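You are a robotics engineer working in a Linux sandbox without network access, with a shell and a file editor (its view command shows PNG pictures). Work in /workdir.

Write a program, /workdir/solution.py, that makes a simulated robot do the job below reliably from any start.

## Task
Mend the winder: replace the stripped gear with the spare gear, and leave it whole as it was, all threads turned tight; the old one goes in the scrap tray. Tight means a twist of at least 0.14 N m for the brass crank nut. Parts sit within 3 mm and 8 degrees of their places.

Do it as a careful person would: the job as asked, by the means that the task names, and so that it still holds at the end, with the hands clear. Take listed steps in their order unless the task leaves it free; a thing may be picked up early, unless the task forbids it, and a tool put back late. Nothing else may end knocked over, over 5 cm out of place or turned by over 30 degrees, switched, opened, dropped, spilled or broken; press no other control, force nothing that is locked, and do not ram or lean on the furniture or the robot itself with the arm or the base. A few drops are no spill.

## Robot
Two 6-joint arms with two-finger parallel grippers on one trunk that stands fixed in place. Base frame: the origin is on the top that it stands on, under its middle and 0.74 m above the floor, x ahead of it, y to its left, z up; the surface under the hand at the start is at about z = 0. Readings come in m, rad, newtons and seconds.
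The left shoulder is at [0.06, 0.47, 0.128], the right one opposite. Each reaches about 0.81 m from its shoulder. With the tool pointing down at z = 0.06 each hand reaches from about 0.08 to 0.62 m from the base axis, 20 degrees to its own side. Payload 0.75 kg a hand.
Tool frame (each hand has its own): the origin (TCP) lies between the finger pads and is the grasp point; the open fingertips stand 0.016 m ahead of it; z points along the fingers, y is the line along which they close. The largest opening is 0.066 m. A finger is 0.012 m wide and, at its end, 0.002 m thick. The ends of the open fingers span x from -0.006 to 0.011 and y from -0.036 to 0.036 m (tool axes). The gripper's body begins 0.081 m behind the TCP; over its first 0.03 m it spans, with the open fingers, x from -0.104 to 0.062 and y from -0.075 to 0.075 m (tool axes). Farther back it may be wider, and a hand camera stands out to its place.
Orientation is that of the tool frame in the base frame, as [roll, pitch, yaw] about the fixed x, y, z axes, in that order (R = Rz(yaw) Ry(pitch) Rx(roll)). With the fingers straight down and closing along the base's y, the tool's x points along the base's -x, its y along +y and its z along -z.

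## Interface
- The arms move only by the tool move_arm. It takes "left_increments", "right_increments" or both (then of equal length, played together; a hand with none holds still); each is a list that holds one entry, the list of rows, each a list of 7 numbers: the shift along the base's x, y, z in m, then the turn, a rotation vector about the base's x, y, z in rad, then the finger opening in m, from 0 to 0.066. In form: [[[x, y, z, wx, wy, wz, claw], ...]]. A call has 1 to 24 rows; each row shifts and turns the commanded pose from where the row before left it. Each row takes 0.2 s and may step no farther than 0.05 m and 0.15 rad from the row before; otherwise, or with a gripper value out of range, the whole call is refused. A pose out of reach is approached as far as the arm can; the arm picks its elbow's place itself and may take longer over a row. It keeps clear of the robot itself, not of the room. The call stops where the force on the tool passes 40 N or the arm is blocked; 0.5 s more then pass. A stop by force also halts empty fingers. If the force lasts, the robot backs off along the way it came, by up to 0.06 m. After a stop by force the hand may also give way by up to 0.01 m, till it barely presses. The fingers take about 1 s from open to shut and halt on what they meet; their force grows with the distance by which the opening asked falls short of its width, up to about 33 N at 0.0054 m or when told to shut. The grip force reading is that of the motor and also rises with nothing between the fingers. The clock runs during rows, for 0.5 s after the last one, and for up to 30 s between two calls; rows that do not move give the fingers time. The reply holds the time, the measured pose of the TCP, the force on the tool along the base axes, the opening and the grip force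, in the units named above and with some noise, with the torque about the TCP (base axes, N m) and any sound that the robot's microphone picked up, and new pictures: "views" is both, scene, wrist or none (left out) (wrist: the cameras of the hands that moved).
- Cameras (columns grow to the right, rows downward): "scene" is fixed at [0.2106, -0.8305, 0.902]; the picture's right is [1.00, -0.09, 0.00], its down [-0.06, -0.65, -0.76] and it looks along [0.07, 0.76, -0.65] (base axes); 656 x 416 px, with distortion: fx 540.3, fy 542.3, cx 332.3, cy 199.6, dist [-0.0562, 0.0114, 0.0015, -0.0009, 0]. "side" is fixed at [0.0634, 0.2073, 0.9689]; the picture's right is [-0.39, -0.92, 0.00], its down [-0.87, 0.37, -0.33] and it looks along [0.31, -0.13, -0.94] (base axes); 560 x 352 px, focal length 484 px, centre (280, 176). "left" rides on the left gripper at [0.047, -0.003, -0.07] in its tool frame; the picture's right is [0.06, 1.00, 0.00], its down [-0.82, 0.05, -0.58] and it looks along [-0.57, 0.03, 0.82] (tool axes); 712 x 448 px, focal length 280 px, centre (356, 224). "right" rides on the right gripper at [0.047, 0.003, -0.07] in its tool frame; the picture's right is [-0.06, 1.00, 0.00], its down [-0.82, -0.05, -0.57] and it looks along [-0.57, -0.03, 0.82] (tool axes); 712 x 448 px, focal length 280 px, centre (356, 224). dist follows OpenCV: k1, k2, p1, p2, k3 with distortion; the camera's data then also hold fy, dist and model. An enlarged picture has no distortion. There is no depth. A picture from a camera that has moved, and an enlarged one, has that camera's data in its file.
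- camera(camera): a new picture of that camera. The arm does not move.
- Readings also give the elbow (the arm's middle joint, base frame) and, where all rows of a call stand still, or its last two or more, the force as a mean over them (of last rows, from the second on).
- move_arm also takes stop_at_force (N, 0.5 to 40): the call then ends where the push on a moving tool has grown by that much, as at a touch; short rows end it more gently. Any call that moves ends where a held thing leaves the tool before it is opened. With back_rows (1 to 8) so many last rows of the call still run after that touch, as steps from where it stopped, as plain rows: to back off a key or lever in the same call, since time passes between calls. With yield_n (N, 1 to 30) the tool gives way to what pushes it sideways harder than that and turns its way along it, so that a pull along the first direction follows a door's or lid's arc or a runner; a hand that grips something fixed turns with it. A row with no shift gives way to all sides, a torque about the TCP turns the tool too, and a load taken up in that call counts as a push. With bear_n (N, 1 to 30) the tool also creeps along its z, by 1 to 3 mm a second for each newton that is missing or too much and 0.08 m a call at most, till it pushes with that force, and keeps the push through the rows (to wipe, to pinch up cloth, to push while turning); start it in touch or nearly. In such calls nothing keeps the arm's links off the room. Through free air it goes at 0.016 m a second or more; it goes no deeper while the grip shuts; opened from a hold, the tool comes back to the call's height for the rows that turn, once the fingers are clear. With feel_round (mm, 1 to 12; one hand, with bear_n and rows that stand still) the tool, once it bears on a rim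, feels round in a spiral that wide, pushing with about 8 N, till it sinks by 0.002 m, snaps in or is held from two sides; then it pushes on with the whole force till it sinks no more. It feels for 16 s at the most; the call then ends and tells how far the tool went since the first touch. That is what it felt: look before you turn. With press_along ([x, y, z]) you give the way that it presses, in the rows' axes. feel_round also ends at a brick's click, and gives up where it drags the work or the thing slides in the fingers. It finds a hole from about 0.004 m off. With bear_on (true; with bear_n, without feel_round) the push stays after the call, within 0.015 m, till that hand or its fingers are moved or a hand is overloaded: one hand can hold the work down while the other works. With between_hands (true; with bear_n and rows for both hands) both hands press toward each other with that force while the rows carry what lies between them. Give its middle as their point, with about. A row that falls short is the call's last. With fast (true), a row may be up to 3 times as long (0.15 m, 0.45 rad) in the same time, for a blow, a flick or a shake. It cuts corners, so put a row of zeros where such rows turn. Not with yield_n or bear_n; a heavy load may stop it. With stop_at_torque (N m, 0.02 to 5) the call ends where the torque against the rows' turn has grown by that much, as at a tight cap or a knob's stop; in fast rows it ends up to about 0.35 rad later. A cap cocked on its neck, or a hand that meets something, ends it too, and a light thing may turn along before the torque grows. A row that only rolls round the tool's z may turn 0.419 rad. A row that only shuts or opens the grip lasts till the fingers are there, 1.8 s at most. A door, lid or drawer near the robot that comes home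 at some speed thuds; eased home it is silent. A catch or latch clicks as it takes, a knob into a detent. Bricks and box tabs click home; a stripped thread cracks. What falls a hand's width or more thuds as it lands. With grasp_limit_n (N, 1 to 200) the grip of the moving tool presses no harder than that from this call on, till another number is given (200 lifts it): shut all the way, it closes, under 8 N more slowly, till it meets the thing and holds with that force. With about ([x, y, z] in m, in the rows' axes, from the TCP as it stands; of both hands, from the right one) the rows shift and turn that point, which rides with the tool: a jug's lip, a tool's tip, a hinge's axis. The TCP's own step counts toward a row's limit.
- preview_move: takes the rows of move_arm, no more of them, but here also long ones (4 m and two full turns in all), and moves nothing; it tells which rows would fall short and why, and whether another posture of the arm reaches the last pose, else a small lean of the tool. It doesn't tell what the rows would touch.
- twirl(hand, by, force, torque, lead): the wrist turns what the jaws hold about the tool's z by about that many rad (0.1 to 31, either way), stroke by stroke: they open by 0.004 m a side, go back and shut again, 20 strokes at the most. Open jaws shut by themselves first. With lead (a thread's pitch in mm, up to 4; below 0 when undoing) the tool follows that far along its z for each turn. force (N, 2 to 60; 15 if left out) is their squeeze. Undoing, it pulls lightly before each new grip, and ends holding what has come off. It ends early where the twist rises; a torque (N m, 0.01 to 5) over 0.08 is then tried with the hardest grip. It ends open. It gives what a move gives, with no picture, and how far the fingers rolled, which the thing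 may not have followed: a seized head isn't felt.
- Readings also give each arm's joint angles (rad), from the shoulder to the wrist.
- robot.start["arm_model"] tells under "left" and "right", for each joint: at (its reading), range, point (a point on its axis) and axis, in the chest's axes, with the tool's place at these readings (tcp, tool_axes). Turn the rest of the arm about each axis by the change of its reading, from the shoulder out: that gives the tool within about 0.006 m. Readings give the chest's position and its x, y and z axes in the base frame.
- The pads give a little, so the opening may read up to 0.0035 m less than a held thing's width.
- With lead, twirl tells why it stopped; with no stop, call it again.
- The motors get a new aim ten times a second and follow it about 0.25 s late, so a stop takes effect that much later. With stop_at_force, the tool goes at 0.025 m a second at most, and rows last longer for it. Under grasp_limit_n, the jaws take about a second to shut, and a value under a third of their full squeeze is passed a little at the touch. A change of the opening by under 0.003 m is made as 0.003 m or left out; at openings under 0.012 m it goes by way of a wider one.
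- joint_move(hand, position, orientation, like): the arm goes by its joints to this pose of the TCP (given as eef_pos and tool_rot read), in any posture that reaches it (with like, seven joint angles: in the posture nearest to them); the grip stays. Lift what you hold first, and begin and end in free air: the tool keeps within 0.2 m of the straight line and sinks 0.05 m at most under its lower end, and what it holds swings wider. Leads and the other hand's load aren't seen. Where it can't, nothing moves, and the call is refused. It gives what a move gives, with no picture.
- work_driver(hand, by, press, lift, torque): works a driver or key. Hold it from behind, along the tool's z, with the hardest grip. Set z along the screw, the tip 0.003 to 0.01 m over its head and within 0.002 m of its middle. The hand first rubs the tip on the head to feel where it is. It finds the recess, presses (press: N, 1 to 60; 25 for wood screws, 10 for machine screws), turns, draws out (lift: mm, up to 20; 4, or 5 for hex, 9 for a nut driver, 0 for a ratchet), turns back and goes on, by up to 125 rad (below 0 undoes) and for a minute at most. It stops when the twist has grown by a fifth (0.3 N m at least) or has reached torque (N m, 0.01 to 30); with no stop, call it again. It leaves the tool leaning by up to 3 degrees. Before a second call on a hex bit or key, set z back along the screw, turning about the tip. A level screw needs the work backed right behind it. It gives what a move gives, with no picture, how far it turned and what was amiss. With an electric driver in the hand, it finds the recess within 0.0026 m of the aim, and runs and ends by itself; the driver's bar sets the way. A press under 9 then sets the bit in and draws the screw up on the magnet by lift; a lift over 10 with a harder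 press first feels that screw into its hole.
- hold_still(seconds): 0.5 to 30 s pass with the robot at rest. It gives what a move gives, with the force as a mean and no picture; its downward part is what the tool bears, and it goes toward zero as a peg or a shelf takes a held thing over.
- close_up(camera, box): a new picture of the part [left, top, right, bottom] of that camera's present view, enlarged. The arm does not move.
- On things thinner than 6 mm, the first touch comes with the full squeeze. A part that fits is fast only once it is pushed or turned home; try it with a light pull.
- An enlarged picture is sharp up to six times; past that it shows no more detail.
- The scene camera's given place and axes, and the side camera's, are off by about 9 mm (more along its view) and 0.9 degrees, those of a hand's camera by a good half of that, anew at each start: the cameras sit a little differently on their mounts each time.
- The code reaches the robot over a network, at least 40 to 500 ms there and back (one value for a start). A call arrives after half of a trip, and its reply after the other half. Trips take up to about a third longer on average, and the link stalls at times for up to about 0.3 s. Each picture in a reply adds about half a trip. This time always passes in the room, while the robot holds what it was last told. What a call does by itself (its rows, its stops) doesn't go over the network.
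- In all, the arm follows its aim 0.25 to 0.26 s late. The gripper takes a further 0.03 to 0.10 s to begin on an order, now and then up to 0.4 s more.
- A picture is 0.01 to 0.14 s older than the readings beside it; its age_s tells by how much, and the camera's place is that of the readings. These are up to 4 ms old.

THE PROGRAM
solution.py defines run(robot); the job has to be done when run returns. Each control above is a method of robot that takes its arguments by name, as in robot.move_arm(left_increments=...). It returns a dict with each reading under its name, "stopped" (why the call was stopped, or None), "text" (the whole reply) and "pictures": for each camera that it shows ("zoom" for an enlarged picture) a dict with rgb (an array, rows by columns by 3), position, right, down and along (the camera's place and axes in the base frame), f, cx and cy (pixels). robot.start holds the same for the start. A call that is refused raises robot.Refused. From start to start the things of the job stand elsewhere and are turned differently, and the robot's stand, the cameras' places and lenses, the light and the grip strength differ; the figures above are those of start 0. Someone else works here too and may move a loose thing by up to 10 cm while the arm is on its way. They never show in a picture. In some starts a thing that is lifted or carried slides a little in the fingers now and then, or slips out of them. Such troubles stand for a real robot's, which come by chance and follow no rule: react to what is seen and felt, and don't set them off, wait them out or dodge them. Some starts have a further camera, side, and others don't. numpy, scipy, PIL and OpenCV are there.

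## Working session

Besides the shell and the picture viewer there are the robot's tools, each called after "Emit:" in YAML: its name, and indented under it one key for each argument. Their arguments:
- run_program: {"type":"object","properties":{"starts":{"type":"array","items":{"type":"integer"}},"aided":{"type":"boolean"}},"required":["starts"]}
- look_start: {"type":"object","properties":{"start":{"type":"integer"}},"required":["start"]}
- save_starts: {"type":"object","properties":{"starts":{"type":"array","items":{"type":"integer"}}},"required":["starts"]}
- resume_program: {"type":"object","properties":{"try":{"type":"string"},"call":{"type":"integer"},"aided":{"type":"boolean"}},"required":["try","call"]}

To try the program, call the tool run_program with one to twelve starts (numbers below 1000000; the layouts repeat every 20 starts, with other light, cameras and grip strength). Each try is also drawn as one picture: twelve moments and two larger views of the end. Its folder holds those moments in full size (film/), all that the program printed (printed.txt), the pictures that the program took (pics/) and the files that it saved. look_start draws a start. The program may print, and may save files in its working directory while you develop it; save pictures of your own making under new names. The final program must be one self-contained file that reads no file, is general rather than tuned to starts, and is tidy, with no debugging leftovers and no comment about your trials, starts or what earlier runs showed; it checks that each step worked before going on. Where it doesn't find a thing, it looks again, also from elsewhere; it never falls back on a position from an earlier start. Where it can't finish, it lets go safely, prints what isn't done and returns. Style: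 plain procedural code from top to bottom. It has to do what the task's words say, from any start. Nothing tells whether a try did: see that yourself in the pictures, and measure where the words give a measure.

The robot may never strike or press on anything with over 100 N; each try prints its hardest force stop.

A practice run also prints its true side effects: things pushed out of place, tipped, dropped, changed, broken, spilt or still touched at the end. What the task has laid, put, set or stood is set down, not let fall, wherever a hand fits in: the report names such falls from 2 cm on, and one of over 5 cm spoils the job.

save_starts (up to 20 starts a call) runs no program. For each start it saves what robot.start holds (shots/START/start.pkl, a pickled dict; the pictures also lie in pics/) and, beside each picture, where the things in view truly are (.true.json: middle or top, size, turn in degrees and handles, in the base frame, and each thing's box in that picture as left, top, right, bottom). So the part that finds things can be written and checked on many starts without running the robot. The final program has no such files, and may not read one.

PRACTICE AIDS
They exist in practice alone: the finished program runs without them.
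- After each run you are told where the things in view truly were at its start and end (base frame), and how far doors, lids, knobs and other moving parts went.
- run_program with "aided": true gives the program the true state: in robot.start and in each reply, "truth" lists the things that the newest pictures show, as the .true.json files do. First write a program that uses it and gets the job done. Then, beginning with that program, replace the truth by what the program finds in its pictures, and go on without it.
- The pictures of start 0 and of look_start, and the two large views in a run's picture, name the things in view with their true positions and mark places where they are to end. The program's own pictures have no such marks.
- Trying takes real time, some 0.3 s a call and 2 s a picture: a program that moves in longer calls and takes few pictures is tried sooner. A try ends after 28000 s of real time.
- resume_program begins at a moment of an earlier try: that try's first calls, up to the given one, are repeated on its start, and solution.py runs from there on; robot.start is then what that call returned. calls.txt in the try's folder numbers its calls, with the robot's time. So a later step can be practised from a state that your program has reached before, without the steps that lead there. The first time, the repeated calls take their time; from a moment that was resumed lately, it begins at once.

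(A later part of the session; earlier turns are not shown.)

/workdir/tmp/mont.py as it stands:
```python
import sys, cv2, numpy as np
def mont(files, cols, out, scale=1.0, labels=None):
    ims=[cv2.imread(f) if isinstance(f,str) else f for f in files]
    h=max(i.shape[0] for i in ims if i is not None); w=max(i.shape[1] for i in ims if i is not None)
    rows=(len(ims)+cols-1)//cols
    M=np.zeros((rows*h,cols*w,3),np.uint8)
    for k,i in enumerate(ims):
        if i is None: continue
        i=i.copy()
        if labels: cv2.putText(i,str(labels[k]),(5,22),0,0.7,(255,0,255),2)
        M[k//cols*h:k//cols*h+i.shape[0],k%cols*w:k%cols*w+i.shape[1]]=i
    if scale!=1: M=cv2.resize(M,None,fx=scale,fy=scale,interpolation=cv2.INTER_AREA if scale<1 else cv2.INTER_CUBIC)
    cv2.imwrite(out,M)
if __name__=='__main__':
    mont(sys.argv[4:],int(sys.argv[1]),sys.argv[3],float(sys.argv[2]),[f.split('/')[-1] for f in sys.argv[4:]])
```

Emit:
run_program:
  starts: [7]

```text
start 7: the program ran to its end; ended at 0 s after 4 calls; force stops 0; side effects: none; picture: runs/003_start7/film.png
truly, at the start (base frame, m): wool winder base middle [0.214, -0.082, 0.05], turned -135.0 degrees; large black gear middle [0.178, -0.117, 0.042], turned -135.0 degrees; spare gear middle [0.237, -0.295, 0.013], turned -98.0 degrees; red gear cover middle [0.204, -0.092, 0.033], turned -135.0 degrees; white winding cone middle [0.245, -0.051, 0.097], turned -135.0 degrees; red crank middle [0.167, -0.128, 0.071], turned -135.0 degrees; brass crank nut middle [0.178, -0.117, 0.076], turned -135.0 degrees; winder scrap top [0.423, -0.324, 0.004], turned -85.0 degrees; yellow t-shirt middle [0.301, -0.629, 0.04], its own corners (two of the hem, then the upper outer ends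) [[0.287, -0.66, 0.012], [0.297, -0.602, 0.007], [0.271, -0.544, 0.006], [0.354, -0.68, 0.006]], the middle of its top edge [0.304, -0.587, 0.051], 17% lying open; scrap tray middle [0.423, -0.324, 0.013], turned -85.0 degrees; cream sewing basket middle [0.402, -0.622, 0.028], turned -90.0 degrees; yellow spares tray middle [0.237, -0.295, 0.007], turned -98.0 degrees; pink t-shirt middle [0.503, -0.625, 0.037], its own corners (two of the hem, then the upper outer ends) [[0.459, -0.625, 0.006], [0.504, -0.638, 0.006], [0.554, -0.702, 0.006], [0.496, -0.522, 0.009]], the middle of its top edge [0.553, -0.596, 0.007], 20% lying open; blue tray middle [0.309, 0.256, 0.007], turned -105.0 degrees
truly, at the end (base frame, m): wool winder base middle [0.214, -0.082, 0.05], turned -135.0 degrees; large black gear middle [0.178, -0.117, 0.042], turned -135.0 degrees; spindle pinion middle [0.245, -0.051, 0.041], turned -135.0 degrees; spare gear middle [0.237, -0.295, 0.013], turned -98.0 degrees; red gear cover middle [0.204, -0.092, 0.033], turned -135.0 degrees; white winding cone middle [0.245, -0.051, 0.097], turned -135.0 degrees; red crank middle [0.167, -0.128, 0.071], turned -135.0 degrees; brass crank nut middle [0.178, -0.117, 0.076], turned -135.0 degrees; winder scrap top [0.423, -0.324, 0.004], turned -85.0 degrees; yellow t-shirt middle [0.301, -0.629, 0.04], its own corners (two of the hem, then the upper outer ends) [[0.287, -0.66, 0.012], [0.297, -0.602, 0.007], [0.271, -0.544, 0.006], [0.354, -0.68, 0.006]], the middle of its top edge [0.304, -0.587, 0.051], 17% lying open; scrap tray middle [0.423, -0.324, 0.013], turned -85.0 degrees; cream sewing basket middle [0.402, -0.622, 0.028], turned -90.0 degrees; yellow spares tray middle [0.237, -0.295, 0.007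], turned -98.0 degrees; pink t-shirt middle [0.503, -0.625, 0.037], its own corners (two of the hem, then the upper outer ends) [[0.459, -0.625, 0.006], [0.504, -0.638, 0.006], [0.554, -0.702, 0.006], [0.496, -0.522, 0.009]], the middle of its top edge [0.553, -0.596, 0.007], 20% lying open; blue tray middle [0.309, 0.256, 0.007], turned -105.0 degrees
time_s: 0.0
left_eef_pos: [0.3966, 0.4701, 0.2884]
left_tool_rot: [3.138, -0.009, -3.14]
left_wrist_force: [-1.4, -0.2, -1.2]
left_moment: [-0.02, -0.06, -0.01]
left_grip_width: 0.0659
left_grasp_force: 0.1
left_joint angles: [0.002, -0.051, 0.0, 1.429, -0.003, 1.773, 0.002]
left_elbow: [0.1039, 0.4701, 0.4311]
right_eef_pos: [0.3287, -0.4492, 0.2924]
right_tool_rot: [-3.14, -0.005, -3.138]
right_wrist_force: [-0.2, 0.2, 0.1]
right_moment: [-0.01, 0.0, -0.01]
right_grip_width: 0.0659
right_grasp_force: 0.1
right_joint angles: [0.077, -0.272, 0.0, 1.646, 0.0, 1.775, 0.073]
right_elbow: [0.0371, -0.4721, 0.4329]
chest position: [0.0001, 0.0001, 0.1279]
chest axes: [[1.0, 0.0004, 0.0], [-0.0004, 1.0, 0.0], [0.0, 0.0, 1.0]]
2.93 times; it has an f, cx and cy of its own
{'position': array([ 0.2269, -0.9324,  0.3528]), 'right': array([ 1.    , -0.0028,  0.    ]), 'down': array([-7.000e-04, -2.570e-01, -9.664e-01]), 'along': array([ 0.0027,  0.9664, -0.257 ]), 'f': 1306.6, 'cx': 309.3, 'cy': 134.9, 'age_s': 0.049} (352, 560, 3)
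['Refused', '__class__', '__delattr__', '__dict__', '__dir__', '__doc__', '__eq__', '__firstlineno__', '__format__', '__ge__', '__getattr__', '__getattribute__', '__getstate__', '__gt__', '__hash__', '__init__', '__init_subclass__', '__le__', '__lt__', '__module__', '__ne__', '__new__', '__reduce__', '__reduce_ex__', '__repr__', '__setattr__', '__sizeof__', '__static_attributes__', '__str__', '__subclasshook__', '__weakref__', '_answer', '_n', 'start']
```

```bash
cd /workdir; cat > solution.py <<'E'
import numpy as np, os
def proj(p,X):
    d=np.array(X)-p['position']
    z=d@p['along']
    return np.array([p['cx']+p['f']*(d@p['right'])/z,p['cy']+p['f']*(d@p['down'])/z])
def run(robot):
    s=robot.start
    print(os.getcwd(), os.listdir('.'))
    for (x,y) in [(370,30),(440,55),(505,75),(355,70),(420,100),(480,120),(340,110),(400,140),(460,170)]:
        robot.close_up(camera='scene',box=[x,y-15,x+110,y+55])
    robot.close_up(camera='scene',box=[220,170,420,310])
E
ls runs/*; cat runs/003_start7/calls.txt
```

```text
runs/002_start7:
pics

runs/003_start7:
calls.txt
film
film.png
pics
printed.txt
solution.py
1 0.1 s close_up
2 0.1 s close_up
3 0.2 s close_up
4 0.3 s close_up
```

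Emit:
run_program:
  starts: [7]

```text
start 7: the program ran to its end; ended at 1 s after 10 calls; force stops 0; side effects: none; picture: runs/004_start7/film.png
truly, at the start (base frame, m): wool winder base middle [0.214, -0.082, 0.05], turned -135.0 degrees; large black gear middle [0.178, -0.117, 0.042], turned -135.0 degrees; spare gear middle [0.237, -0.295, 0.013], turned -98.0 degrees; red gear cover middle [0.204, -0.092, 0.033], turned -135.0 degrees; white winding cone middle [0.245, -0.051, 0.097], turned -135.0 degrees; red crank middle [0.167, -0.128, 0.071], turned -135.0 degrees; brass crank nut middle [0.178, -0.117, 0.076], turned -135.0 degrees; winder scrap top [0.423, -0.324, 0.004], turned -85.0 degrees; yellow t-shirt middle [0.301, -0.629, 0.04], its own corners (two of the hem, then the upper outer ends) [[0.287, -0.66, 0.012], [0.297, -0.602, 0.007], [0.271, -0.544, 0.006], [0.354, -0.68, 0.006]], the middle of its top edge [0.304, -0.587, 0.051], 17% lying open; scrap tray middle [0.423, -0.324, 0.013], turned -85.0 degrees; cream sewing basket middle [0.402, -0.622, 0.028], turned -90.0 degrees; yellow spares tray middle [0.237, -0.295, 0.007], turned -98.0 degrees; pink t-shirt middle [0.503, -0.625, 0.037], its own corners (two of the hem, then the upper outer ends) [[0.459, -0.625, 0.006], [0.504, -0.638, 0.006], [0.554, -0.702, 0.006], [0.496, -0.522, 0.009]], the middle of its top edge [0.553, -0.596, 0.007], 20% lying open; blue tray middle [0.309, 0.256, 0.007], turned -105.0 degrees
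truly, at the end (base frame, m): wool winder base middle [0.214, -0.082, 0.05], turned -135.0 degrees; large black gear middle [0.178, -0.117, 0.042], turned -135.0 degrees; spare gear middle [0.237, -0.295, 0.013], turned -98.0 degrees; red gear cover middle [0.204, -0.092, 0.033], turned -135.0 degrees; white winding cone middle [0.245, -0.051, 0.097], turned -135.0 degrees; red crank middle [0.167, -0.128, 0.071], turned -135.0 degrees; brass crank nut middle [0.178, -0.117, 0.076], turned -135.0 degrees; winder scrap top [0.423, -0.324, 0.004], turned -85.0 degrees; yellow t-shirt middle [0.301, -0.629, 0.04], its own corners (two of the hem, then the upper outer ends) [[0.287, -0.66, 0.012], [0.297, -0.602, 0.007], [0.271, -0.544, 0.006], [0.354, -0.68, 0.006]], the middle of its top edge [0.304, -0.587, 0.051], 17% lying open; scrap tray middle [0.423, -0.324, 0.013], turned -85.0 degrees; cream sewing basket middle [0.402, -0.622, 0.028], turned -90.0 degrees; yellow spares tray middle [0.237, -0.295, 0.007], turned -98.0 degrees; pink t-shirt middle [0.503, -0.625, 0.037], its own corners (two of the hem, then the upper outer ends) [[0.459, -0.625, 0.006], [0.504, -0.638, 0.006], [0.554, -0.702, 0.006], [0.496, -0.522, 0.009]], the middle of its top edge [0.553, -0.596, 0.007], 20% lying open; blue tray middle [0.309, 0.256, 0.007], turned -105.0 degrees
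/workdir/runs/004_start7 ['.link', 'solution.py', 'printed.txt', 'pics']
```

```bash
cd /workdir; ls runs/004_start7/pics | head -30; python3 tmp/mont.py 3 1 tmp/m1.png $(ls runs/004_start7/pics/*zoom.png | head -9)
```

```text
000_left.json
000_left.png
000_right.json
000_right.png
000_scene.json
000_scene.png
000_side.json
000_side.png
001_zoom.json
001_zoom.png
002_zoom.json
002_zoom.png
003_zoom.json
003_zoom.png
004_zoom.json
004_zoom.png
005_zoom.json
005_zoom.png
006_zoom.json
006_zoom.png
007_zoom.json
007_zoom.png
008_zoom.json
008_zoom.png
009_zoom.json
009_zoom.png
010_zoom.json
010_zoom.png
```

View /workdir/tmp/m1.png

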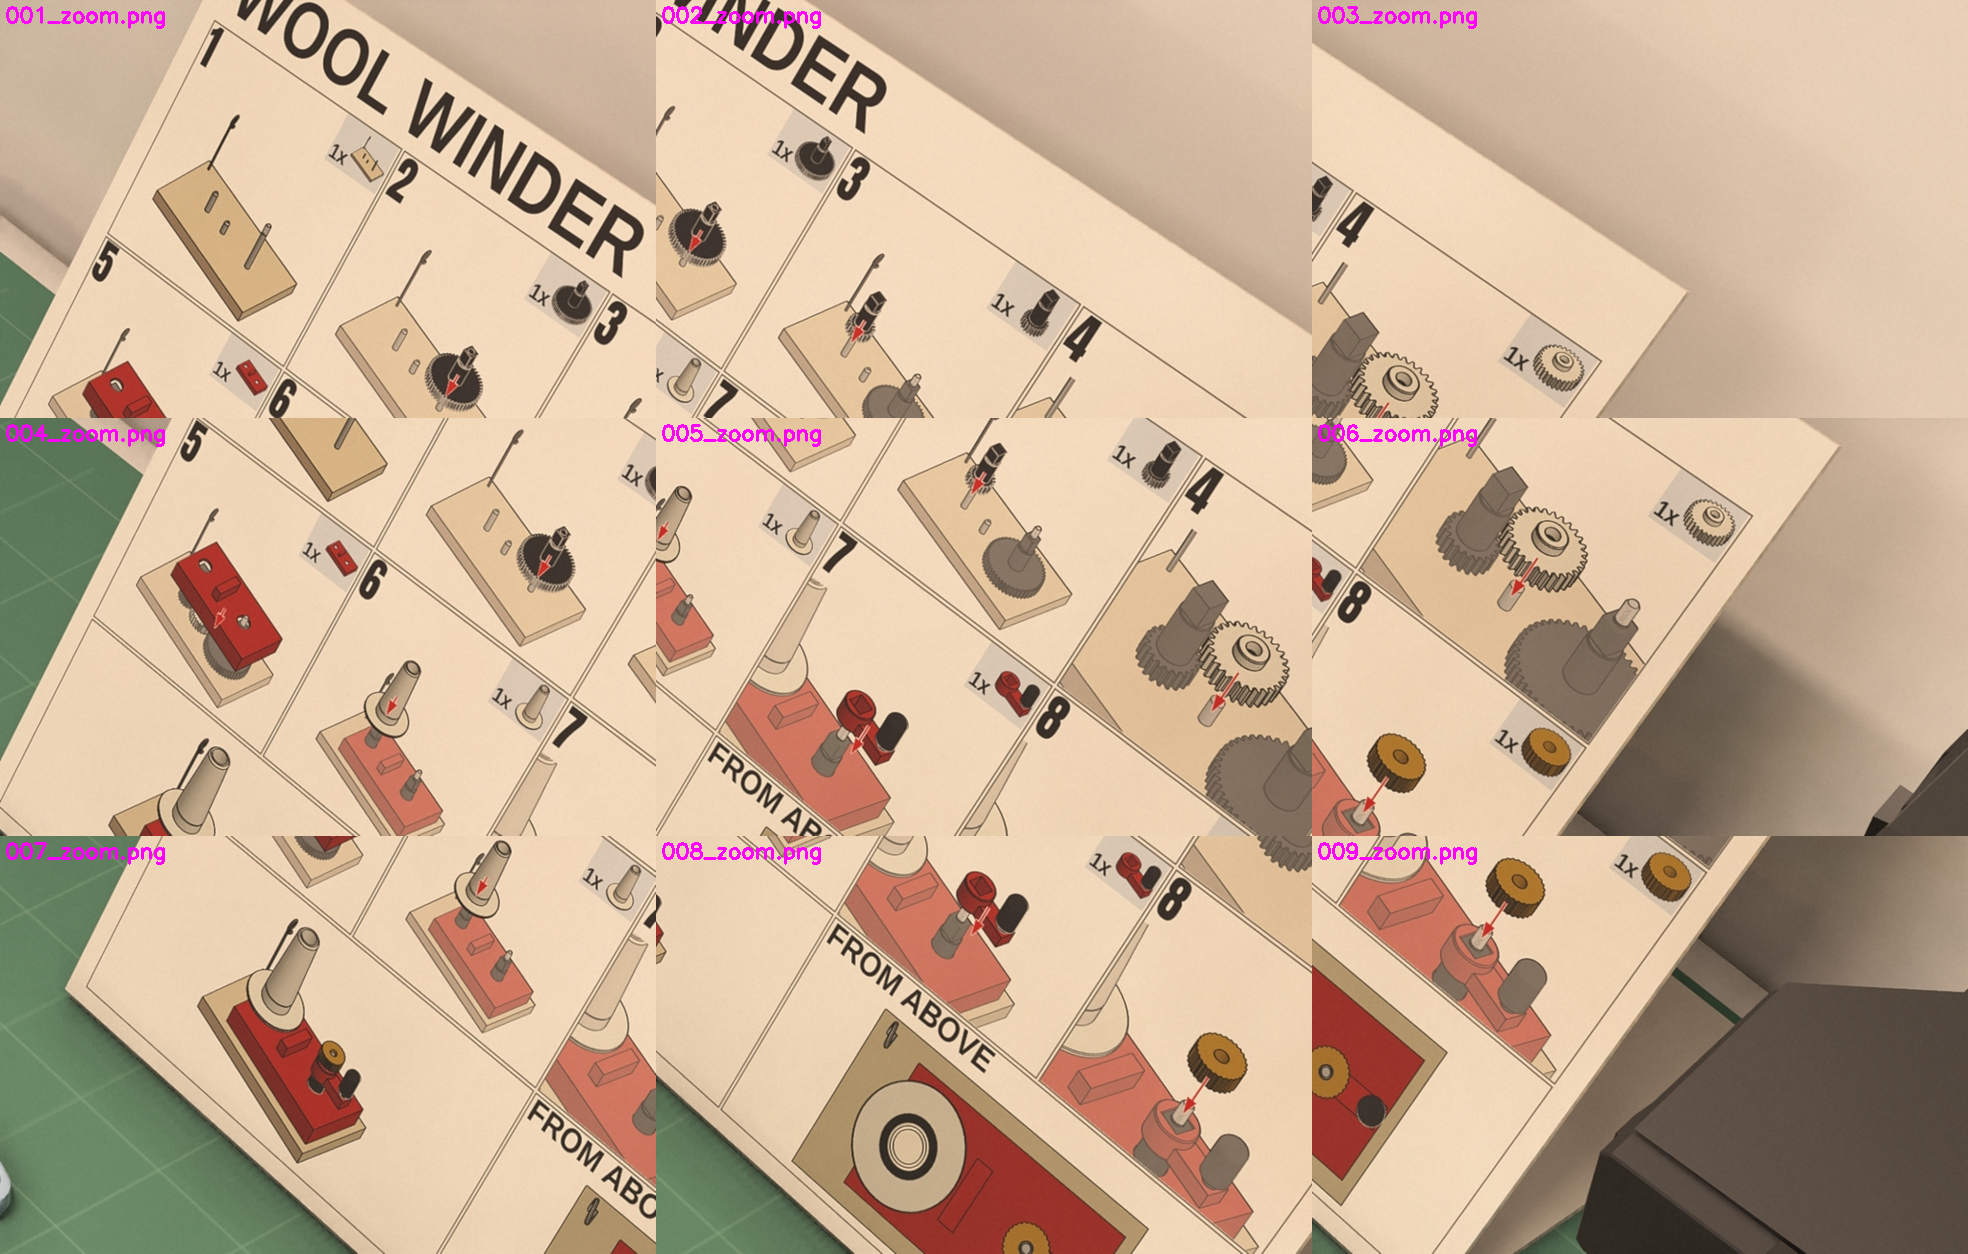

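View /workdir/runs/004_start7/pics/010_zoom.png

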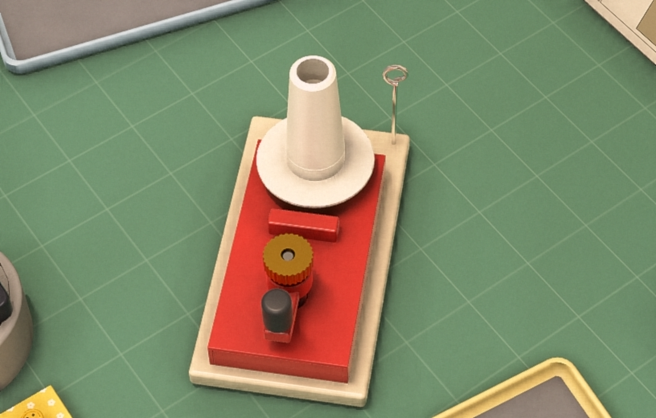

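View /workdir/runs/003_start7/film.png

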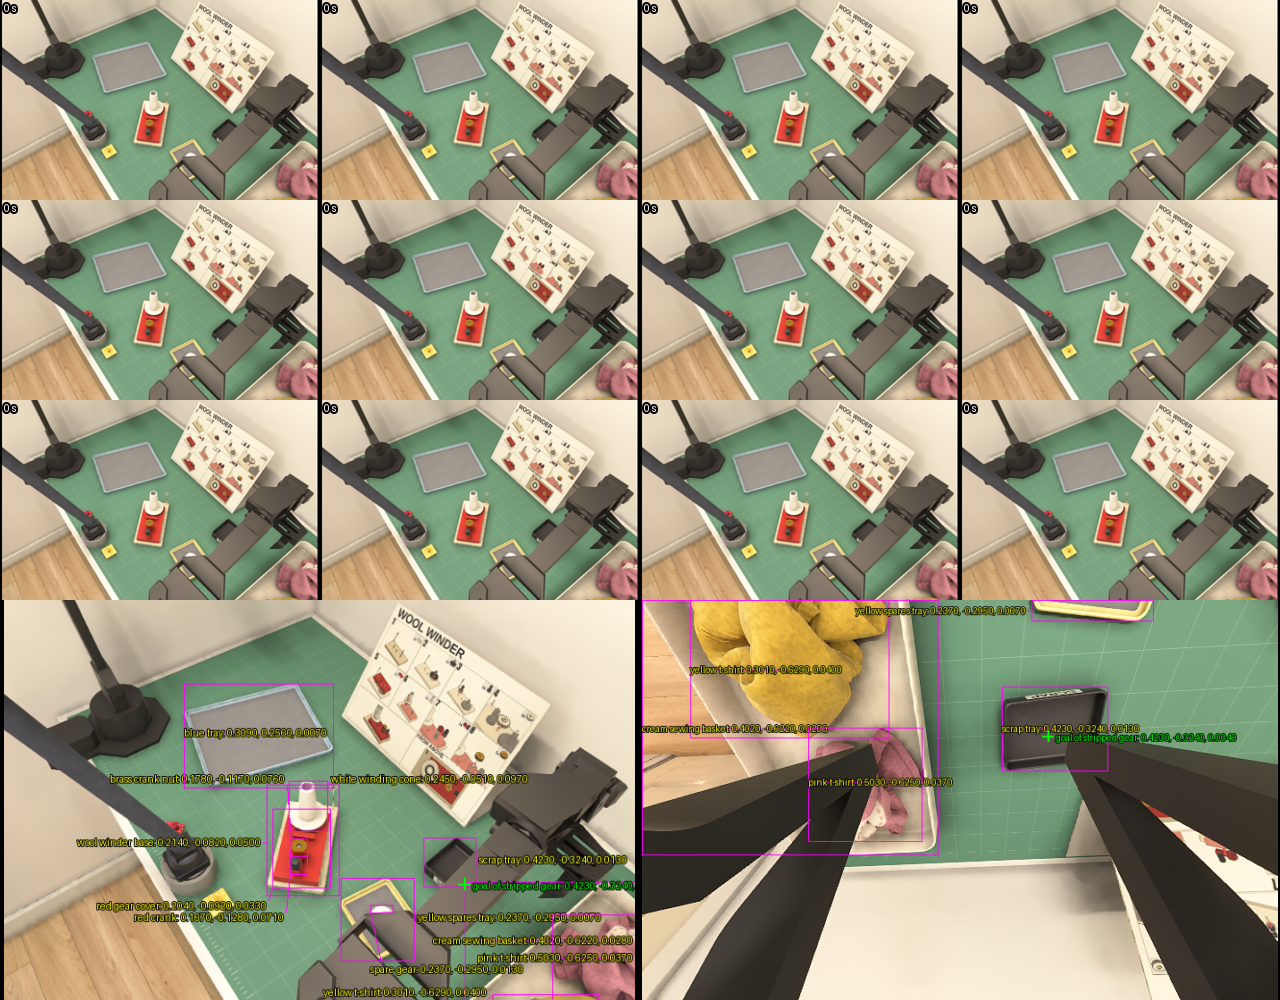

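```bash
mkdir -p /workdir/dev; cd /workdir; cat > dev/rec.py <<'E'
import pickle, numpy as np, os
class Rec:
    """wraps robot; logs every call and reply (without rgb) to log.pkl"""
    def __init__(s, robot):
        s._r=robot; s.start=robot.start; s.Refused=robot.Refused; s.n=0
        s._f=open('log.pkl','wb'); s._dump('start',{},robot.start)
    def _dump(s,name,kw,r):
        d=dict(r); 
        d['pictures']={c:{k:v for k,v in p.items() if k!='rgb'} for c,p in (r.get('pictures') or {}).items()}
        pickle.dump((s.n,name,kw,d),s._f); s._f.flush()
    def __getattr__(s,name):
        f=getattr(s._r,name)
        def g(**kw):
            s.n+=1
            r=f(**kw); s._dump(name,kw,r); return r
        return g
def load(run):
    out=[]
    with open(f'/workdir/runs/{run}/log.pkl','rb') as f:
        while True:
            try: out.append(pickle.load(f))
            except EOFError: break
    return out
E
cat > solution.py <<'E'
import sys; sys.path.insert(0,'/workdir/dev')
import numpy as np, time
from rec import Rec
from scipy.spatial.transform import Rotation as Rot
np.set_printoptions(precision=4,suppress=True)
def run(robot):
    robot=Rec(robot)
    s=robot.start
    cmd={h:[np.array(s[h+'_eef_pos']),Rot.from_euler('xyz',s[h+'_tool_rot'])] for h in ('left','right')}
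    def go(h,p,yaw,pitch=0,claw=0.066,show=False):
        R=Rot.from_euler('xyz',[np.pi,pitch,np.pi+yaw])
        d=np.array(p)-cmd[h][0]; w=(R*cmd[h][1].inv()).as_rotvec()
        n=int(max(1,np.ceil(np.linalg.norm(d)/0.03),np.ceil(np.linalg.norm(w)/0.14)))
        rows=[list(d/n)+list(w/n)+[claw]]*n
        t=time.time()
        r=robot.move_arm(**{h+'_increments':[rows]})
        cmd[h]=[np.array(p),R]
        print(h,p,'err',(np.array(r[h+'_eef_pos'])-p)*1000,np.degrees((Rot.from_euler('xyz',r[h+'_tool_rot'])*R.inv()).as_rotvec()).round(2),r[h+'_wrist_force'],r['stopped'],round(time.time()-t,2))
        if show: print(r['text'],r.keys())
        return r
    go('right',[0.3,-0.3,0.29],0,show=True)
    go('left',[0.33,0.2,0.25],-0.8)
    t=time.time(); r=robot.camera(camera='left'); print(r['text'],r.keys(),time.time()-t)
    for dx in (0.001,0.002,0.003,0.004,0.006,0.008,0.004,0.0,0,0):
        go('left',[0.33+dx,0.2,0.25],-0.8)
    for p,yaw,pitch in [([0.33,0.15,0.22],-0.8,0),([0.33,0.1,0.2],0.35,0),([0.35,0.1,0.18],-0.6,0),([0.34,0.13,0.18],-1.2,0),([0.37,0.13,0.18],-2.0,0),([0.40,0.12,0.18],-2.8,0),([0.37,0.06,0.18],-0.8,0),([0.37,0.06,0.12],0.35,0),([0.37,0.06,0.18],0.35,0),([0.36,0.06,0.18],1.2,0),([0.25,0.05,0.18],0.3,0),([0.25,0.05,0.1],0.3,0),([0.22,0.05,0.06],0.3,0.4)]:
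        go('left',p,yaw,pitch)
        robot.camera(camera='left')
    go('left',[0.22,0.05,0.1],0.3,0)
    for c in (0.05,0.035,0.02,0.0):
        go('left',[0.22,0.05,0.1],0.3,0,c)
        robot.camera(camera='left')
E
```

```text
(no output)
```

Emit:
run_program:
  starts: [0]

```text
start 0: the program ran to its end; ended at 49 s after 48 calls; force stops 0; side effects: none; picture: runs/005_start0/film.png
truly, at the start (base frame, m): wool winder base middle [0.356, 0.108, 0.05], turned -68.0 degrees; large black gear middle [0.375, 0.062, 0.042], turned -68.0 degrees; spare gear middle [0.253, -0.133, 0.013], turned -105.0 degrees; red gear cover middle [0.361, 0.095, 0.033], turned -68.0 degrees; white winding cone middle [0.339, 0.149, 0.097], turned -68.0 degrees; red crank middle [0.38, 0.047, 0.071], turned -68.0 degrees; brass crank nut middle [0.375, 0.062, 0.076], turned -68.0 degrees; winder scrap top [0.424, -0.112, 0.004], turned -92.0 degrees; blue tray middle [0.33, 0.437, 0.007], turned -94.0 degrees; wool winder leaflet middle [0.606, 0.211, 0.133], turned -91.0 degrees; yellow spares tray middle [0.253, -0.133, 0.007], turned -105.0 degrees; scrap tray middle [0.424, -0.112, 0.013], turned -92.0 degrees; yellow corner tile middle [0.01, 0.11, 0.012], turned -91.0 degrees
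truly, at the end (base frame, m): wool winder base middle [0.356, 0.108, 0.05], turned -68.0 degrees; large black gear middle [0.375, 0.062, 0.042], turned -68.0 degrees; spare gear middle [0.253, -0.133, 0.013], turned -105.0 degrees; red gear cover middle [0.361, 0.095, 0.033], turned -68.0 degrees; white winding cone middle [0.339, 0.149, 0.097], turned -68.0 degrees; red crank middle [0.38, 0.047, 0.071], turned -68.0 degrees; brass crank nut middle [0.375, 0.062, 0.076], turned -68.0 degrees; winder scrap top [0.424, -0.112, 0.004], turned -92.0 degrees; yellow spares tray middle [0.253, -0.133, 0.007], turned -105.0 degrees; yellow corner tile middle [0.01, 0.11, 0.012], turned -91.0 degrees; scrap tray middle [0.424, -0.112, 0.013], turned -92.0 degrees; yellow t-shirt middle [0.3, -0.43, 0.04], its own corners (two of the hem, then the upper outer ends) [[0.287, -0.46, 0.012], [0.296, -0.402, 0.007], [0.271, -0.344, 0.006], [0.354, -0.48, 0.006]], the middle of its top edge [0.304, -0.387, 0.051], 17% lying open; cream sewing basket middle [0.402, -0.422, 0.028], turned -90.0 degrees; red point tile middle [0.01, 0.31, 0.012], turned 131.0 degrees; pink t-shirt middle [0.503, -0.425, 0.037], its own corners (two of the hem, then the upper outer ends) [[0.459, -0.426, 0.006], [0.504, -0.439, 0.006], [0.553, -0.503, 0.006], [0.495, -0.322, 0.009]], the middle of its top edge [0.553, -0.396, 0.007], 20% lying open; wool winder leaflet middle [0.606, 0.211, 0.133], turned -91.0 degrees
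 [0.332, 0.2, 0.25] err [-0.8  1.1  2.7] [-0.55 -0.01  0.14] [-9.3, 10.1, -9.0] None 1.67
left [0.333, 0.2, 0.25] err [-1.3  0.6  2.2] [-0.51  0.11  0.02] [-10.8, 8.3, -8.2] None 0.94
left [0.334, 0.2, 0.25] err [-2.1  0.5  2.3] [-0.59  0.03  0.02] [-10.5, 9.2, -8.3] None 0.86
left [0.336, 0.2, 0.25] err [-1.7  0.6  2.3] [-0.59  0.03 -0.04] [-10.2, 9.2, -8.4] None 0.96
left [0.338, 0.2, 0.25] err [-2.3  1.   2. ] [-0.51  0.11 -0.04] [-11.6, 9.0, -7.9] None 0.98
left [0.334, 0.2, 0.25] err [1.3 0.6 2. ] [-0.51  0.11 -0.04] [0.6, 0.0, 1.4] None 0.96
left [0.33, 0.2, 0.25] err [ 2.6 -0.5 -0.3] [-0.18  0.35 -0.03] [6.4, -5.6, 5.7] None 1.9
left [0.33, 0.2, 0.25] err [ 2.5 -0.5 -0.4] [-0.18  0.35 -0.03] [7.0, -5.1, 5.4] None 0.93
left [0.33, 0.2, 0.25] err [ 2.4 -0.5 -0.6] [-0.18  0.51 -0.03] [6.0, -5.8, 5.1] None 0.96
left [0.33, 0.15, 0.22] err [-2.4  4.2  3.3] [-0.1   0.43 -0.03] [-8.9, 11.7, -5.5] None 1.2
left [0.33, 0.1, 0.2] err [-0.6  1.9  1. ] [ 0.37 -0.42 -0.48] [-9.9, 15.7, -7.5] None 2.76
left [0.35, 0.1, 0.18] err [-2.1  0.5  3.1] [-0.14 -0.25  0.08] [-6.6, 6.5, 0.5] None 2.31
left [0.34, 0.13, 0.18] err [  0.3  -2.2 -10.5] [1.24 1.56 0.1 ] [11.2, -15.7, 3.6] None 1.93
left [0.37, 0.13, 0.18] err [-3.   0.4  1.8] [-0.1   1.15  0.19] [-12.9, 11.7, -6.0] None 2.14
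left [0.4, 0.12, 0.18] err [-1.7 -1.   0.6] [0.6  1.49 0.01] [-15.2, 14.9, -7.3] None 2.23
left [0.37, 0.06, 0.18] err [0.4 0.7 0.3] [-0.23  0.07 -0.49] [-14.2, 19.1, -8.8] None 3.79
left [0.37, 0.06, 0.12] err [0.4 0.5 2.2] [ 0.52 -0.67 -0.42] [3.4, -2.3, 6.3] None 2.79
left [0.37, 0.06, 0.18] err [-0.3  0.6 -2.2] [ 0.74 -0.59 -0.08] [-13.9, 18.1, -7.2] None 1.3
left [0.36, 0.06, 0.18] err [ 2.  -1.1 -6.6] [ 1.76  0.09 -0.13] [5.0, -5.8, 1.5] None 2.53
left [0.25, 0.05, 0.18] err [  2.6  -1.4 -13. ] [ 2.21 -0.03  0.62] [9.1, -19.9, 4.4] None 2.3
left [0.25, 0.05, 0.1] err [0.5 1.1 6. ] [ 0.44 -1.12 -0.08] [1.3, -1.4, 5.5] None 1.52
left [0.22, 0.05, 0.06] err [0.  0.1 5.2] [ 0.35 -0.49  0.12] [-0.4, -2.2, 6.1] None 1.45
left [0.22, 0.05, 0.1] err [ -1.6   3.3 -15.5] [ 2.77 -0.53 -0.17] [-1.0, -0.7, -7.8] None 1.48
left [0.22, 0.05, 0.1] err [ -1.5   2.8 -13.6] [ 2.51 -0.07 -0.18] [-0.7, 0.0, -7.6] None 1.11
left [0.22, 0.05, 0.1] err [ -0.6   2.6 -12.6] [ 2.42 -0.34 -0.29] [5.2, -14.8, -1.6] None 1.2
left [0.22, 0.05, 0.1] err [ -0.8   2.6 -12.3] [ 2.38 -0.23 -0.29] [3.7, -11.5, -2.6] None 1.34
left [0.22, 0.05, 0.1] err [ -0.9   2.5 -12.1] [ 2.24 -0.15 -0.24] [4.5, -11.5, -2.6] None 1.15
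```

```bash
cd /workdir; head -60 runs/005_start0/printed.txt; ls runs/005_start0/pics/*.png | wc -l; python3 tmp/mont.py 3 0.9 tmp/m1.png $(ls runs/005_start0/pics/*left.png | tail -17 | head -12)
```

```text
right [0.3, -0.3, 0.29] err [2.  0.5 3.2] [ 0.09  0.63 -0.09] [10.9, 8.1, 7.6] None 2.74
time_s: 2.5
left_eef_pos: [0.4154, 0.3435, 0.2524]
left_tool_rot: [3.138, -0.009, -3.141]
left_wrist_force: [-3.4, 0.5, -2.5]
left_moment: [0.01, -0.13, 0.02]
left_grip_width: 0.0661
left_grasp_force: 0.0
left_joint angles: [0.342, 0.072, 0.0, 1.403, 0.0, 1.677, 0.34]
left_elbow: [0.136, 0.4431, 0.423]
right_eef_pos: [0.302, -0.2995, 0.2932]
right_tool_rot: [3.14, -0.011, 3.14]
right_wrist_force: [10.9, 8.1, 7.6]
right_moment: [-0.2, 0.13, -0.02]
right_grip_width: 0.0661
right_grasp_force: 0.0
right_joint angles: [0.607, -0.183, 0.0, 1.555, 0.009, 1.778, 0.611]
right_elbow: [0.0631, -0.4681, 0.4342]
right joints allow a turn about the tool's z of: [2.443, -3.665]
chest position: [-0.0, -0.0001, 0.128]
chest axes: [[1.0, 0.0, 0.0], [0.0, 1.0, 0.0], [0.0, 0.0, 1.0]] dict_keys(['stopped', 'text', 'time_s', 'left_eef_pos', 'left_tool_rot', 'left_wrist_force', 'left_moment', 'left_grip_width', 'left_grasp_force', 'left_joint angles', 'left_elbow', 'right_eef_pos', 'right_tool_rot', 'right_wrist_force', 'right_moment', 'right_grip_width', 'right_grasp_force', 'right_joint angles', 'right_elbow', "right joints allow a turn about the tool's z of", 'chest position', 'chest axes', 'pictures'])
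left [0.33, 0.2, 0.25] err [0.4 3.5 2.1] [-0.55 -0.01  0.65] [-9.6, 10.3, -7.6] None 2.11
taken dict_keys(['stopped', 'text', 'taken', 'pictures']) 1.449310064315796
left [0.331, 0.2, 0.25] err [-0.4  1.7  2.1] [-0.55 -0.01  0.25] [-9.9, 9.8, -9.1] None 1.03
left [0.332, 0.2, 0.25] err [-0.8  1.1  2.7] [-0.55 -0.01  0.14] [-9.3, 10.1, -9.0] None 1.67
left [0.333, 0.2, 0.25] err [-1.3  0.6  2.2] [-0.51  0.11  0.02] [-10.8, 8.3, -8.2] None 0.94
left [0.334, 0.2, 0.25] err [-2.1  0.5  2.3] [-0.59  0.03  0.02] [-10.5, 9.2, -8.3] None 0.86
left [0.336, 0.2, 0.25] err [-1.7  0.6  2.3] [-0.59  0.03 -0.04] [-10.2, 9.2, -8.4] None 0.96
left [0.338, 0.2, 0.25] err [-2.3  1.   2. ] [-0.51  0.11 -0.04] [-11.6, 9.0, -7.9] None 0.98
left [0.334, 0.2, 0.25] err [1.3 0.6 2. ] [-0.51  0.11 -0.04] [0.6, 0.0, 1.4] None 0.96
left [0.33, 0.2, 0.25] err [ 2.6 -0.5 -0.3] [-0.18  0.35 -0.03] [6.4, -5.6, 5.7] None 1.9
left [0.33, 0.2, 0.25] err [ 2.5 -0.5 -0.4] [-0.18  0.35 -0.03] [7.0, -5.1, 5.4] None 0.93
left [0.33, 0.2, 0.25] err [ 2.4 -0.5 -0.6] [-0.18  0.51 -0.03] [6.0, -5.8, 5.1] None 0.96
left [0.33, 0.15, 0.22] err [-2.4  4.2  3.3] [-0.1   0.43 -0.03] [-8.9, 11.7, -5.5] None 1.2
left [0.33, 0.1, 0.2] err [-0.6  1.9  1. ] [ 0.37 -0.42 -0.48] [-9.9, 15.7, -7.5] None 2.76
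left [0.35, 0.1, 0.18] err [-2.1  0.5  3.1] [-0.14 -0.25  0.08] [-6.6, 6.5, 0.5] None 2.31
left [0.34, 0.13, 0.18] err [  0.3  -2.2 -10.5] [1.24 1.56 0.1 ] [11.2, -15.7, 3.6] None 1.93
left [0.37, 0.13, 0.18] err [-3.   0.4  1.8] [-0.1   1.15  0.19] [-12.9, 11.7, -6.0] None 2.14
left [0.4, 0.12, 0.18] err [-1.7 -1.   0.6] [0.6  1.49 0.01] [-15.2, 14.9, -7.3] None 2.23
left [0.37, 0.06, 0.18] err [0.4 0.7 0.3] [-0.23  0.07 -0.49] [-14.2, 19.1, -8.8] None 3.79
left [0.37, 0.06, 0.12] err [0.4 0.5 2.2] [ 0.52 -0.67 -0.42] [3.4, -2.3, 6.3] None 2.79
left [0.37, 0.06, 0.18] err [-0.3  0.6 -2.2] [ 0.74 -0.59 -0.08] [-13.9, 18.1, -7.2] None 1.3
left [0.36, 0.06, 0.18] err [ 2.  -1.1 -6.6] [ 1.76  0.09 -0.13] [5.0, -5.8, 1.5] None 2.53
left [0.25, 0.05, 0.18] err [  2.6  -1.4 -13. ] [ 2.21 -0.03  0.62] [9.1, -19.9, 4.4] None 2.3
left [0.25, 0.05, 0.1] err [0.5 1.1 6. ] [ 0.44 -1.12 -0.08] [1.3, -1.4, 5.5] None 1.52
left [0.22, 0.05, 0.06] err [0.  0.1 5.2] [ 0.35 -0.49  0.12] [-0.4, -2.2, 6.1] None 1.45
left [0.22, 0.05, 0.1] err [ -1.6   3.3 -15.5] [ 2.77 -0.53 -0.17] [-1.0, -0.7, -7.8] None 1.48
left [0.22, 0.05, 0.1] err [ -1.5   2.8 -13.6] [ 2.51 -0.07 -0.18] [-0.7, 0.0, -7.6] None 1.11
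left [0.22, 0.05, 0.1] err [ -0.6   2.6 -12.6] [ 2.42 -0.34 -0.29] [5.2, -14.8, -1.6] None 1.2
left [0.22, 0.05, 0.1] err [ -0.8   2.6 -12.3] [ 2.38 -0.23 -0.29] [3.7, -11.5, -2.6] None 1.34
left [0.22, 0.05, 0.1] err [ -0.9   2.5 -12.1] [ 2.24 -0.15 -0.24] [4.5, -11.5, -2.6] None 1.15
22
```

View /workdir/tmp/m1.png

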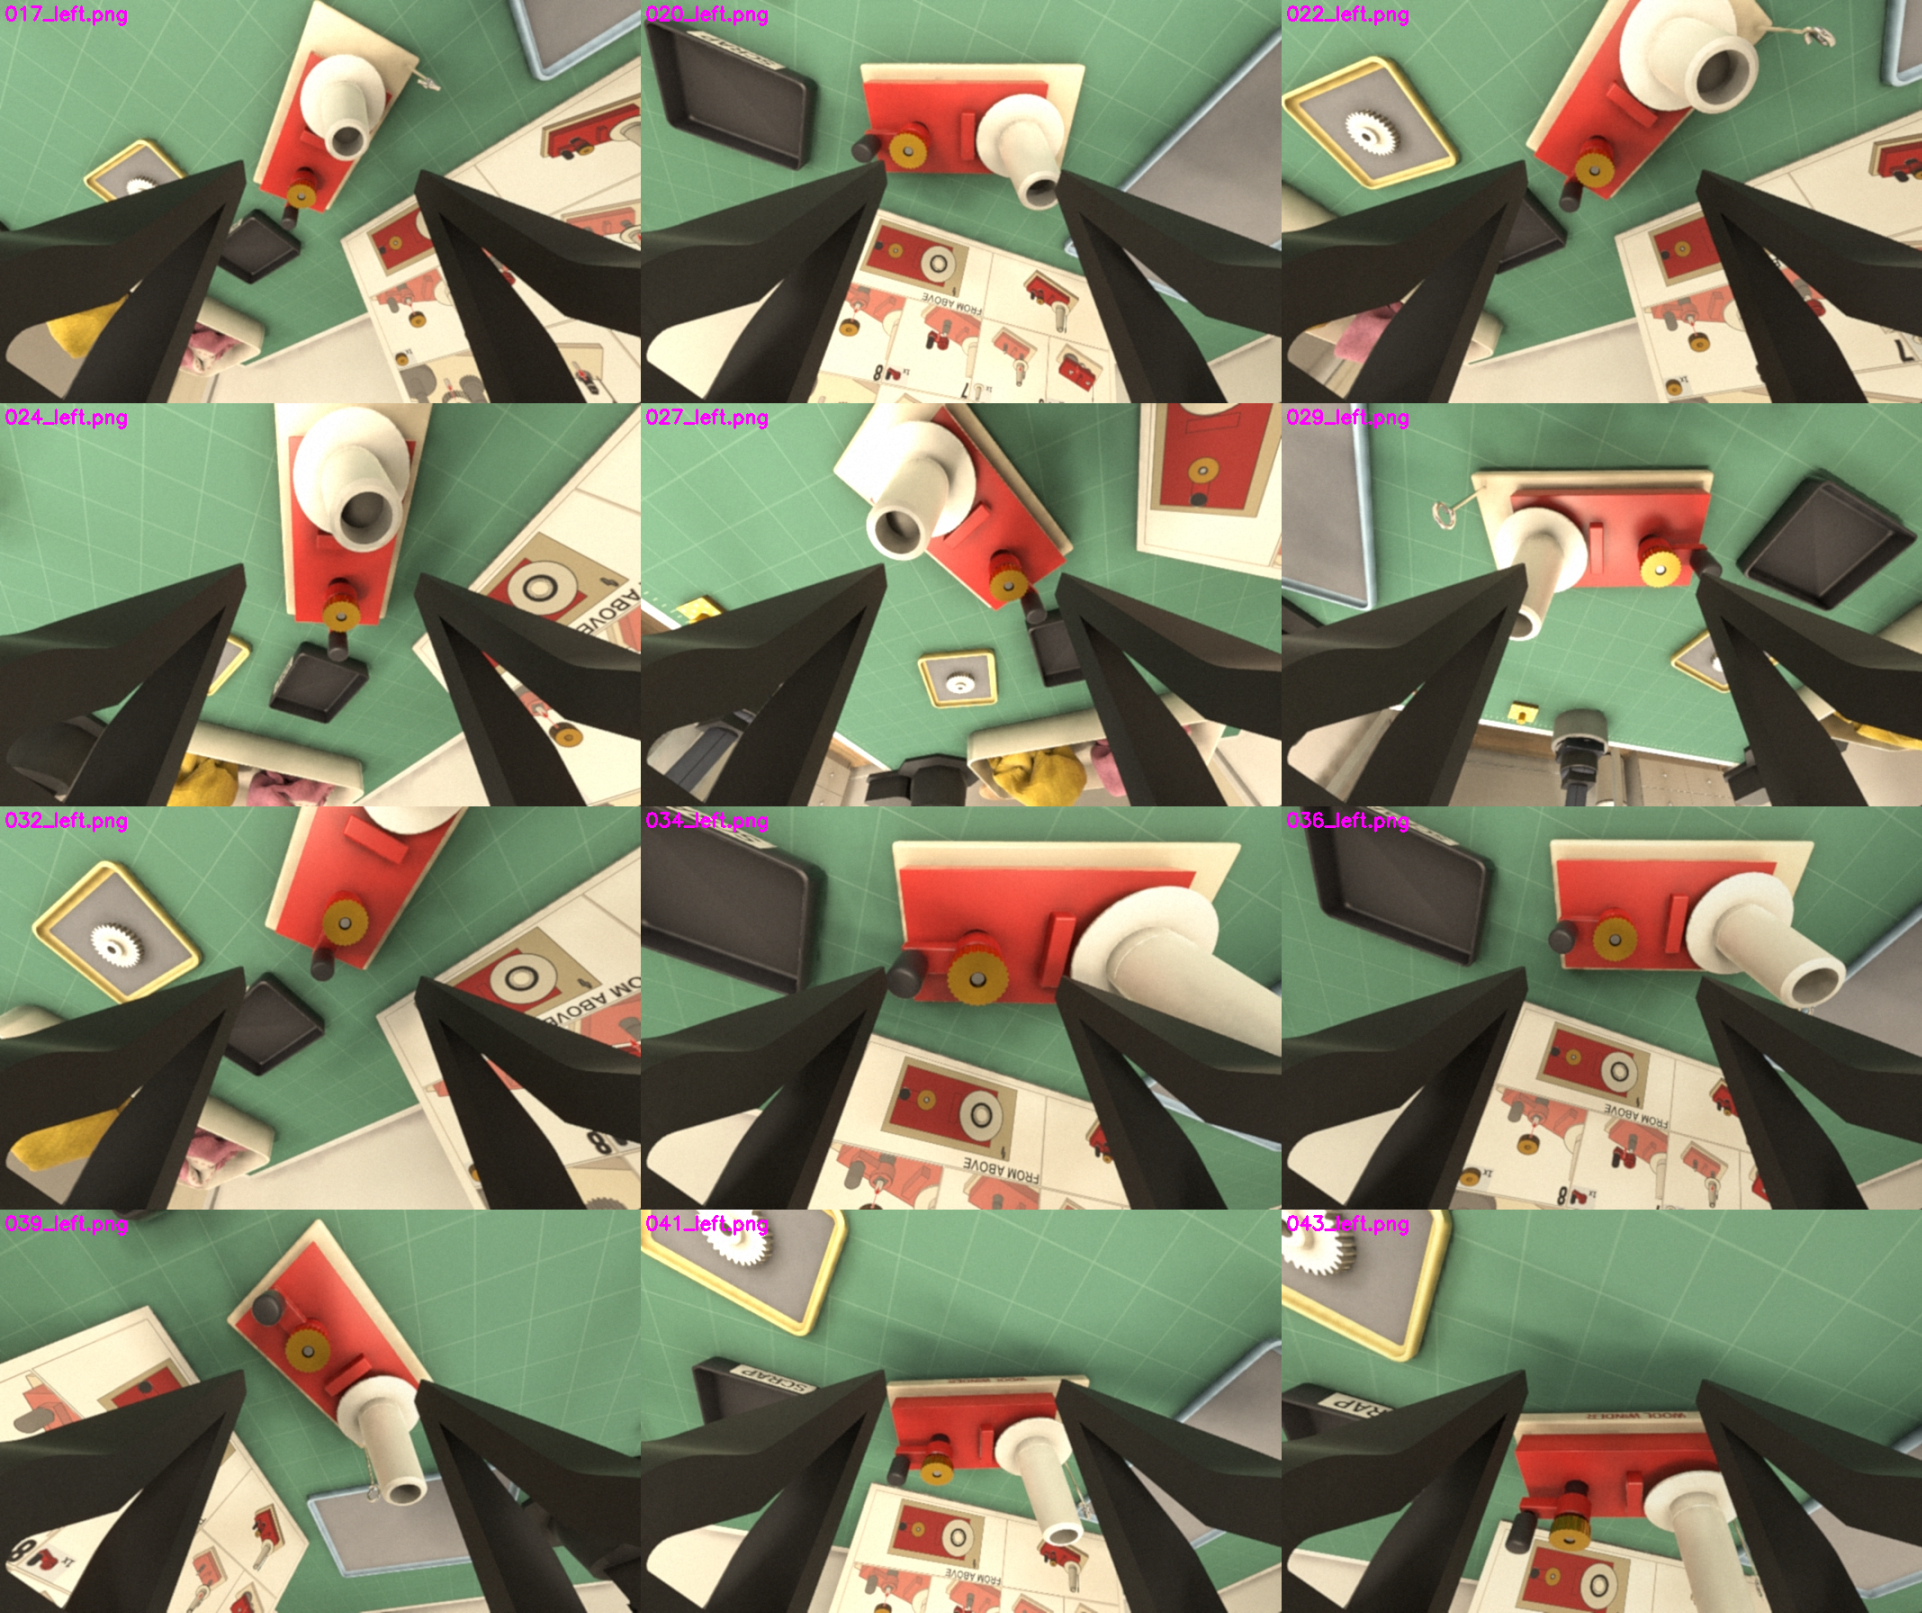

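```bash
cd /workdir; cat > dev/grid.py <<'E'
import numpy as np, cv2, json
from scipy.spatial.transform import Rotation as Rot
PITCH=0.05
def loadpic(path):
    p=json.load(open(path[:-4]+'.json'))
    p={k:(np.array(v) if isinstance(v,list) else v) for k,v in p.items()}
    p['rgb']=cv2.imread(path)[...,::-1].copy()
    return p
def rv(w): return Rot.from_rotvec(w).as_matrix()
def pose(R,t):
    T=np.eye(4); T[:3,:3]=R; T[:3,3]=t; return T
def inv(T): return pose(T[:3,:3].T,-T[:3,:3].T@T[:3,3])
def cam_pose(p):
    u,_,vt=np.linalg.svd(np.stack([p['right'],p['down'],p['along']],1))
    return pose(u@vt,p['position'])
def mat_mask(rgb):
    s=cv2.GaussianBlur(rgb,(0,0),1.5).astype(np.float32)
    r,g,b=s[...,0],s[...,1],s[...,2]
    return (g>1.08*r+2)&(g>1.05*b)&(g>45)
def ridge_points(rgb,sigma=1.4):
    ok=cv2.erode(mat_mask(rgb).astype(np.uint8),np.ones((9,9),np.uint8),borderValue=0)>0
    g=cv2.GaussianBlur(np.log(rgb.astype(np.float32)@np.float32([0.45,0.35,0.2])+10),(0,0),sigma)
    gy,gx=np.gradient(g); gxy,gxx=np.gradient(gx); gyy=np.gradient(gy,axis=0)
    sm=lambda a:cv2.GaussianBlur(a,(0,0),2.0)
    ang=0.5*np.arctan2(-2*sm(gxy),sm(gyy-gxx))
    nx,ny=np.cos(ang),np.sin(ang)
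    curv=-(gxx*nx*nx+2*gxy*nx*ny+gyy*ny*ny)
    t=(gx*nx+gy*ny)/np.maximum(curv,1e-9)
    if ok.sum()<500: return np.zeros((0,2)),np.zeros((0,2))
    noise=1.48*np.median(np.abs(curv[ok]))
    keep=ok&(curv>max(3.0*noise,0.0015))&(np.abs(t*nx)<0.55)&(np.abs(t*ny)<0.55)
    n,lab,st,_=cv2.connectedComponentsWithStats(keep.astype(np.uint8))
    keep&=(st[:,4]>=8)[lab]
    y,x=np.nonzero(keep)
    return np.stack([x+t[keep]*nx[keep],y+t[keep]*ny[keep]],1),np.stack([nx[keep],ny[keep]],1)
E
cd dev; python3 -c "
from grid import *
import sys; sys.path.insert(0,'../tmp')
from mont import mont
ims=[]
for f in ['../runs/005_start0/pics/020_left.png','../runs/005_start0/pics/034_left.png','../shots/7/pics/000_right.png','../shots/8/pics/000_left.png','../shots/2/pics/000_right.png','../shots/4/pics/000_left.png']:
    p=loadpic(f); P,N=ridge_points(p['rgb']); im=p['rgb'][...,::-1].copy()
    for x,y in P: im[int(round(y)),int(round(x))]=(255,0,255)
    ims.append(im); print(len(P))
mont(ims,3,'../tmp/m1.png',0.9)
"
```

```text
2967
1847
2555
2630
2756
2163
```

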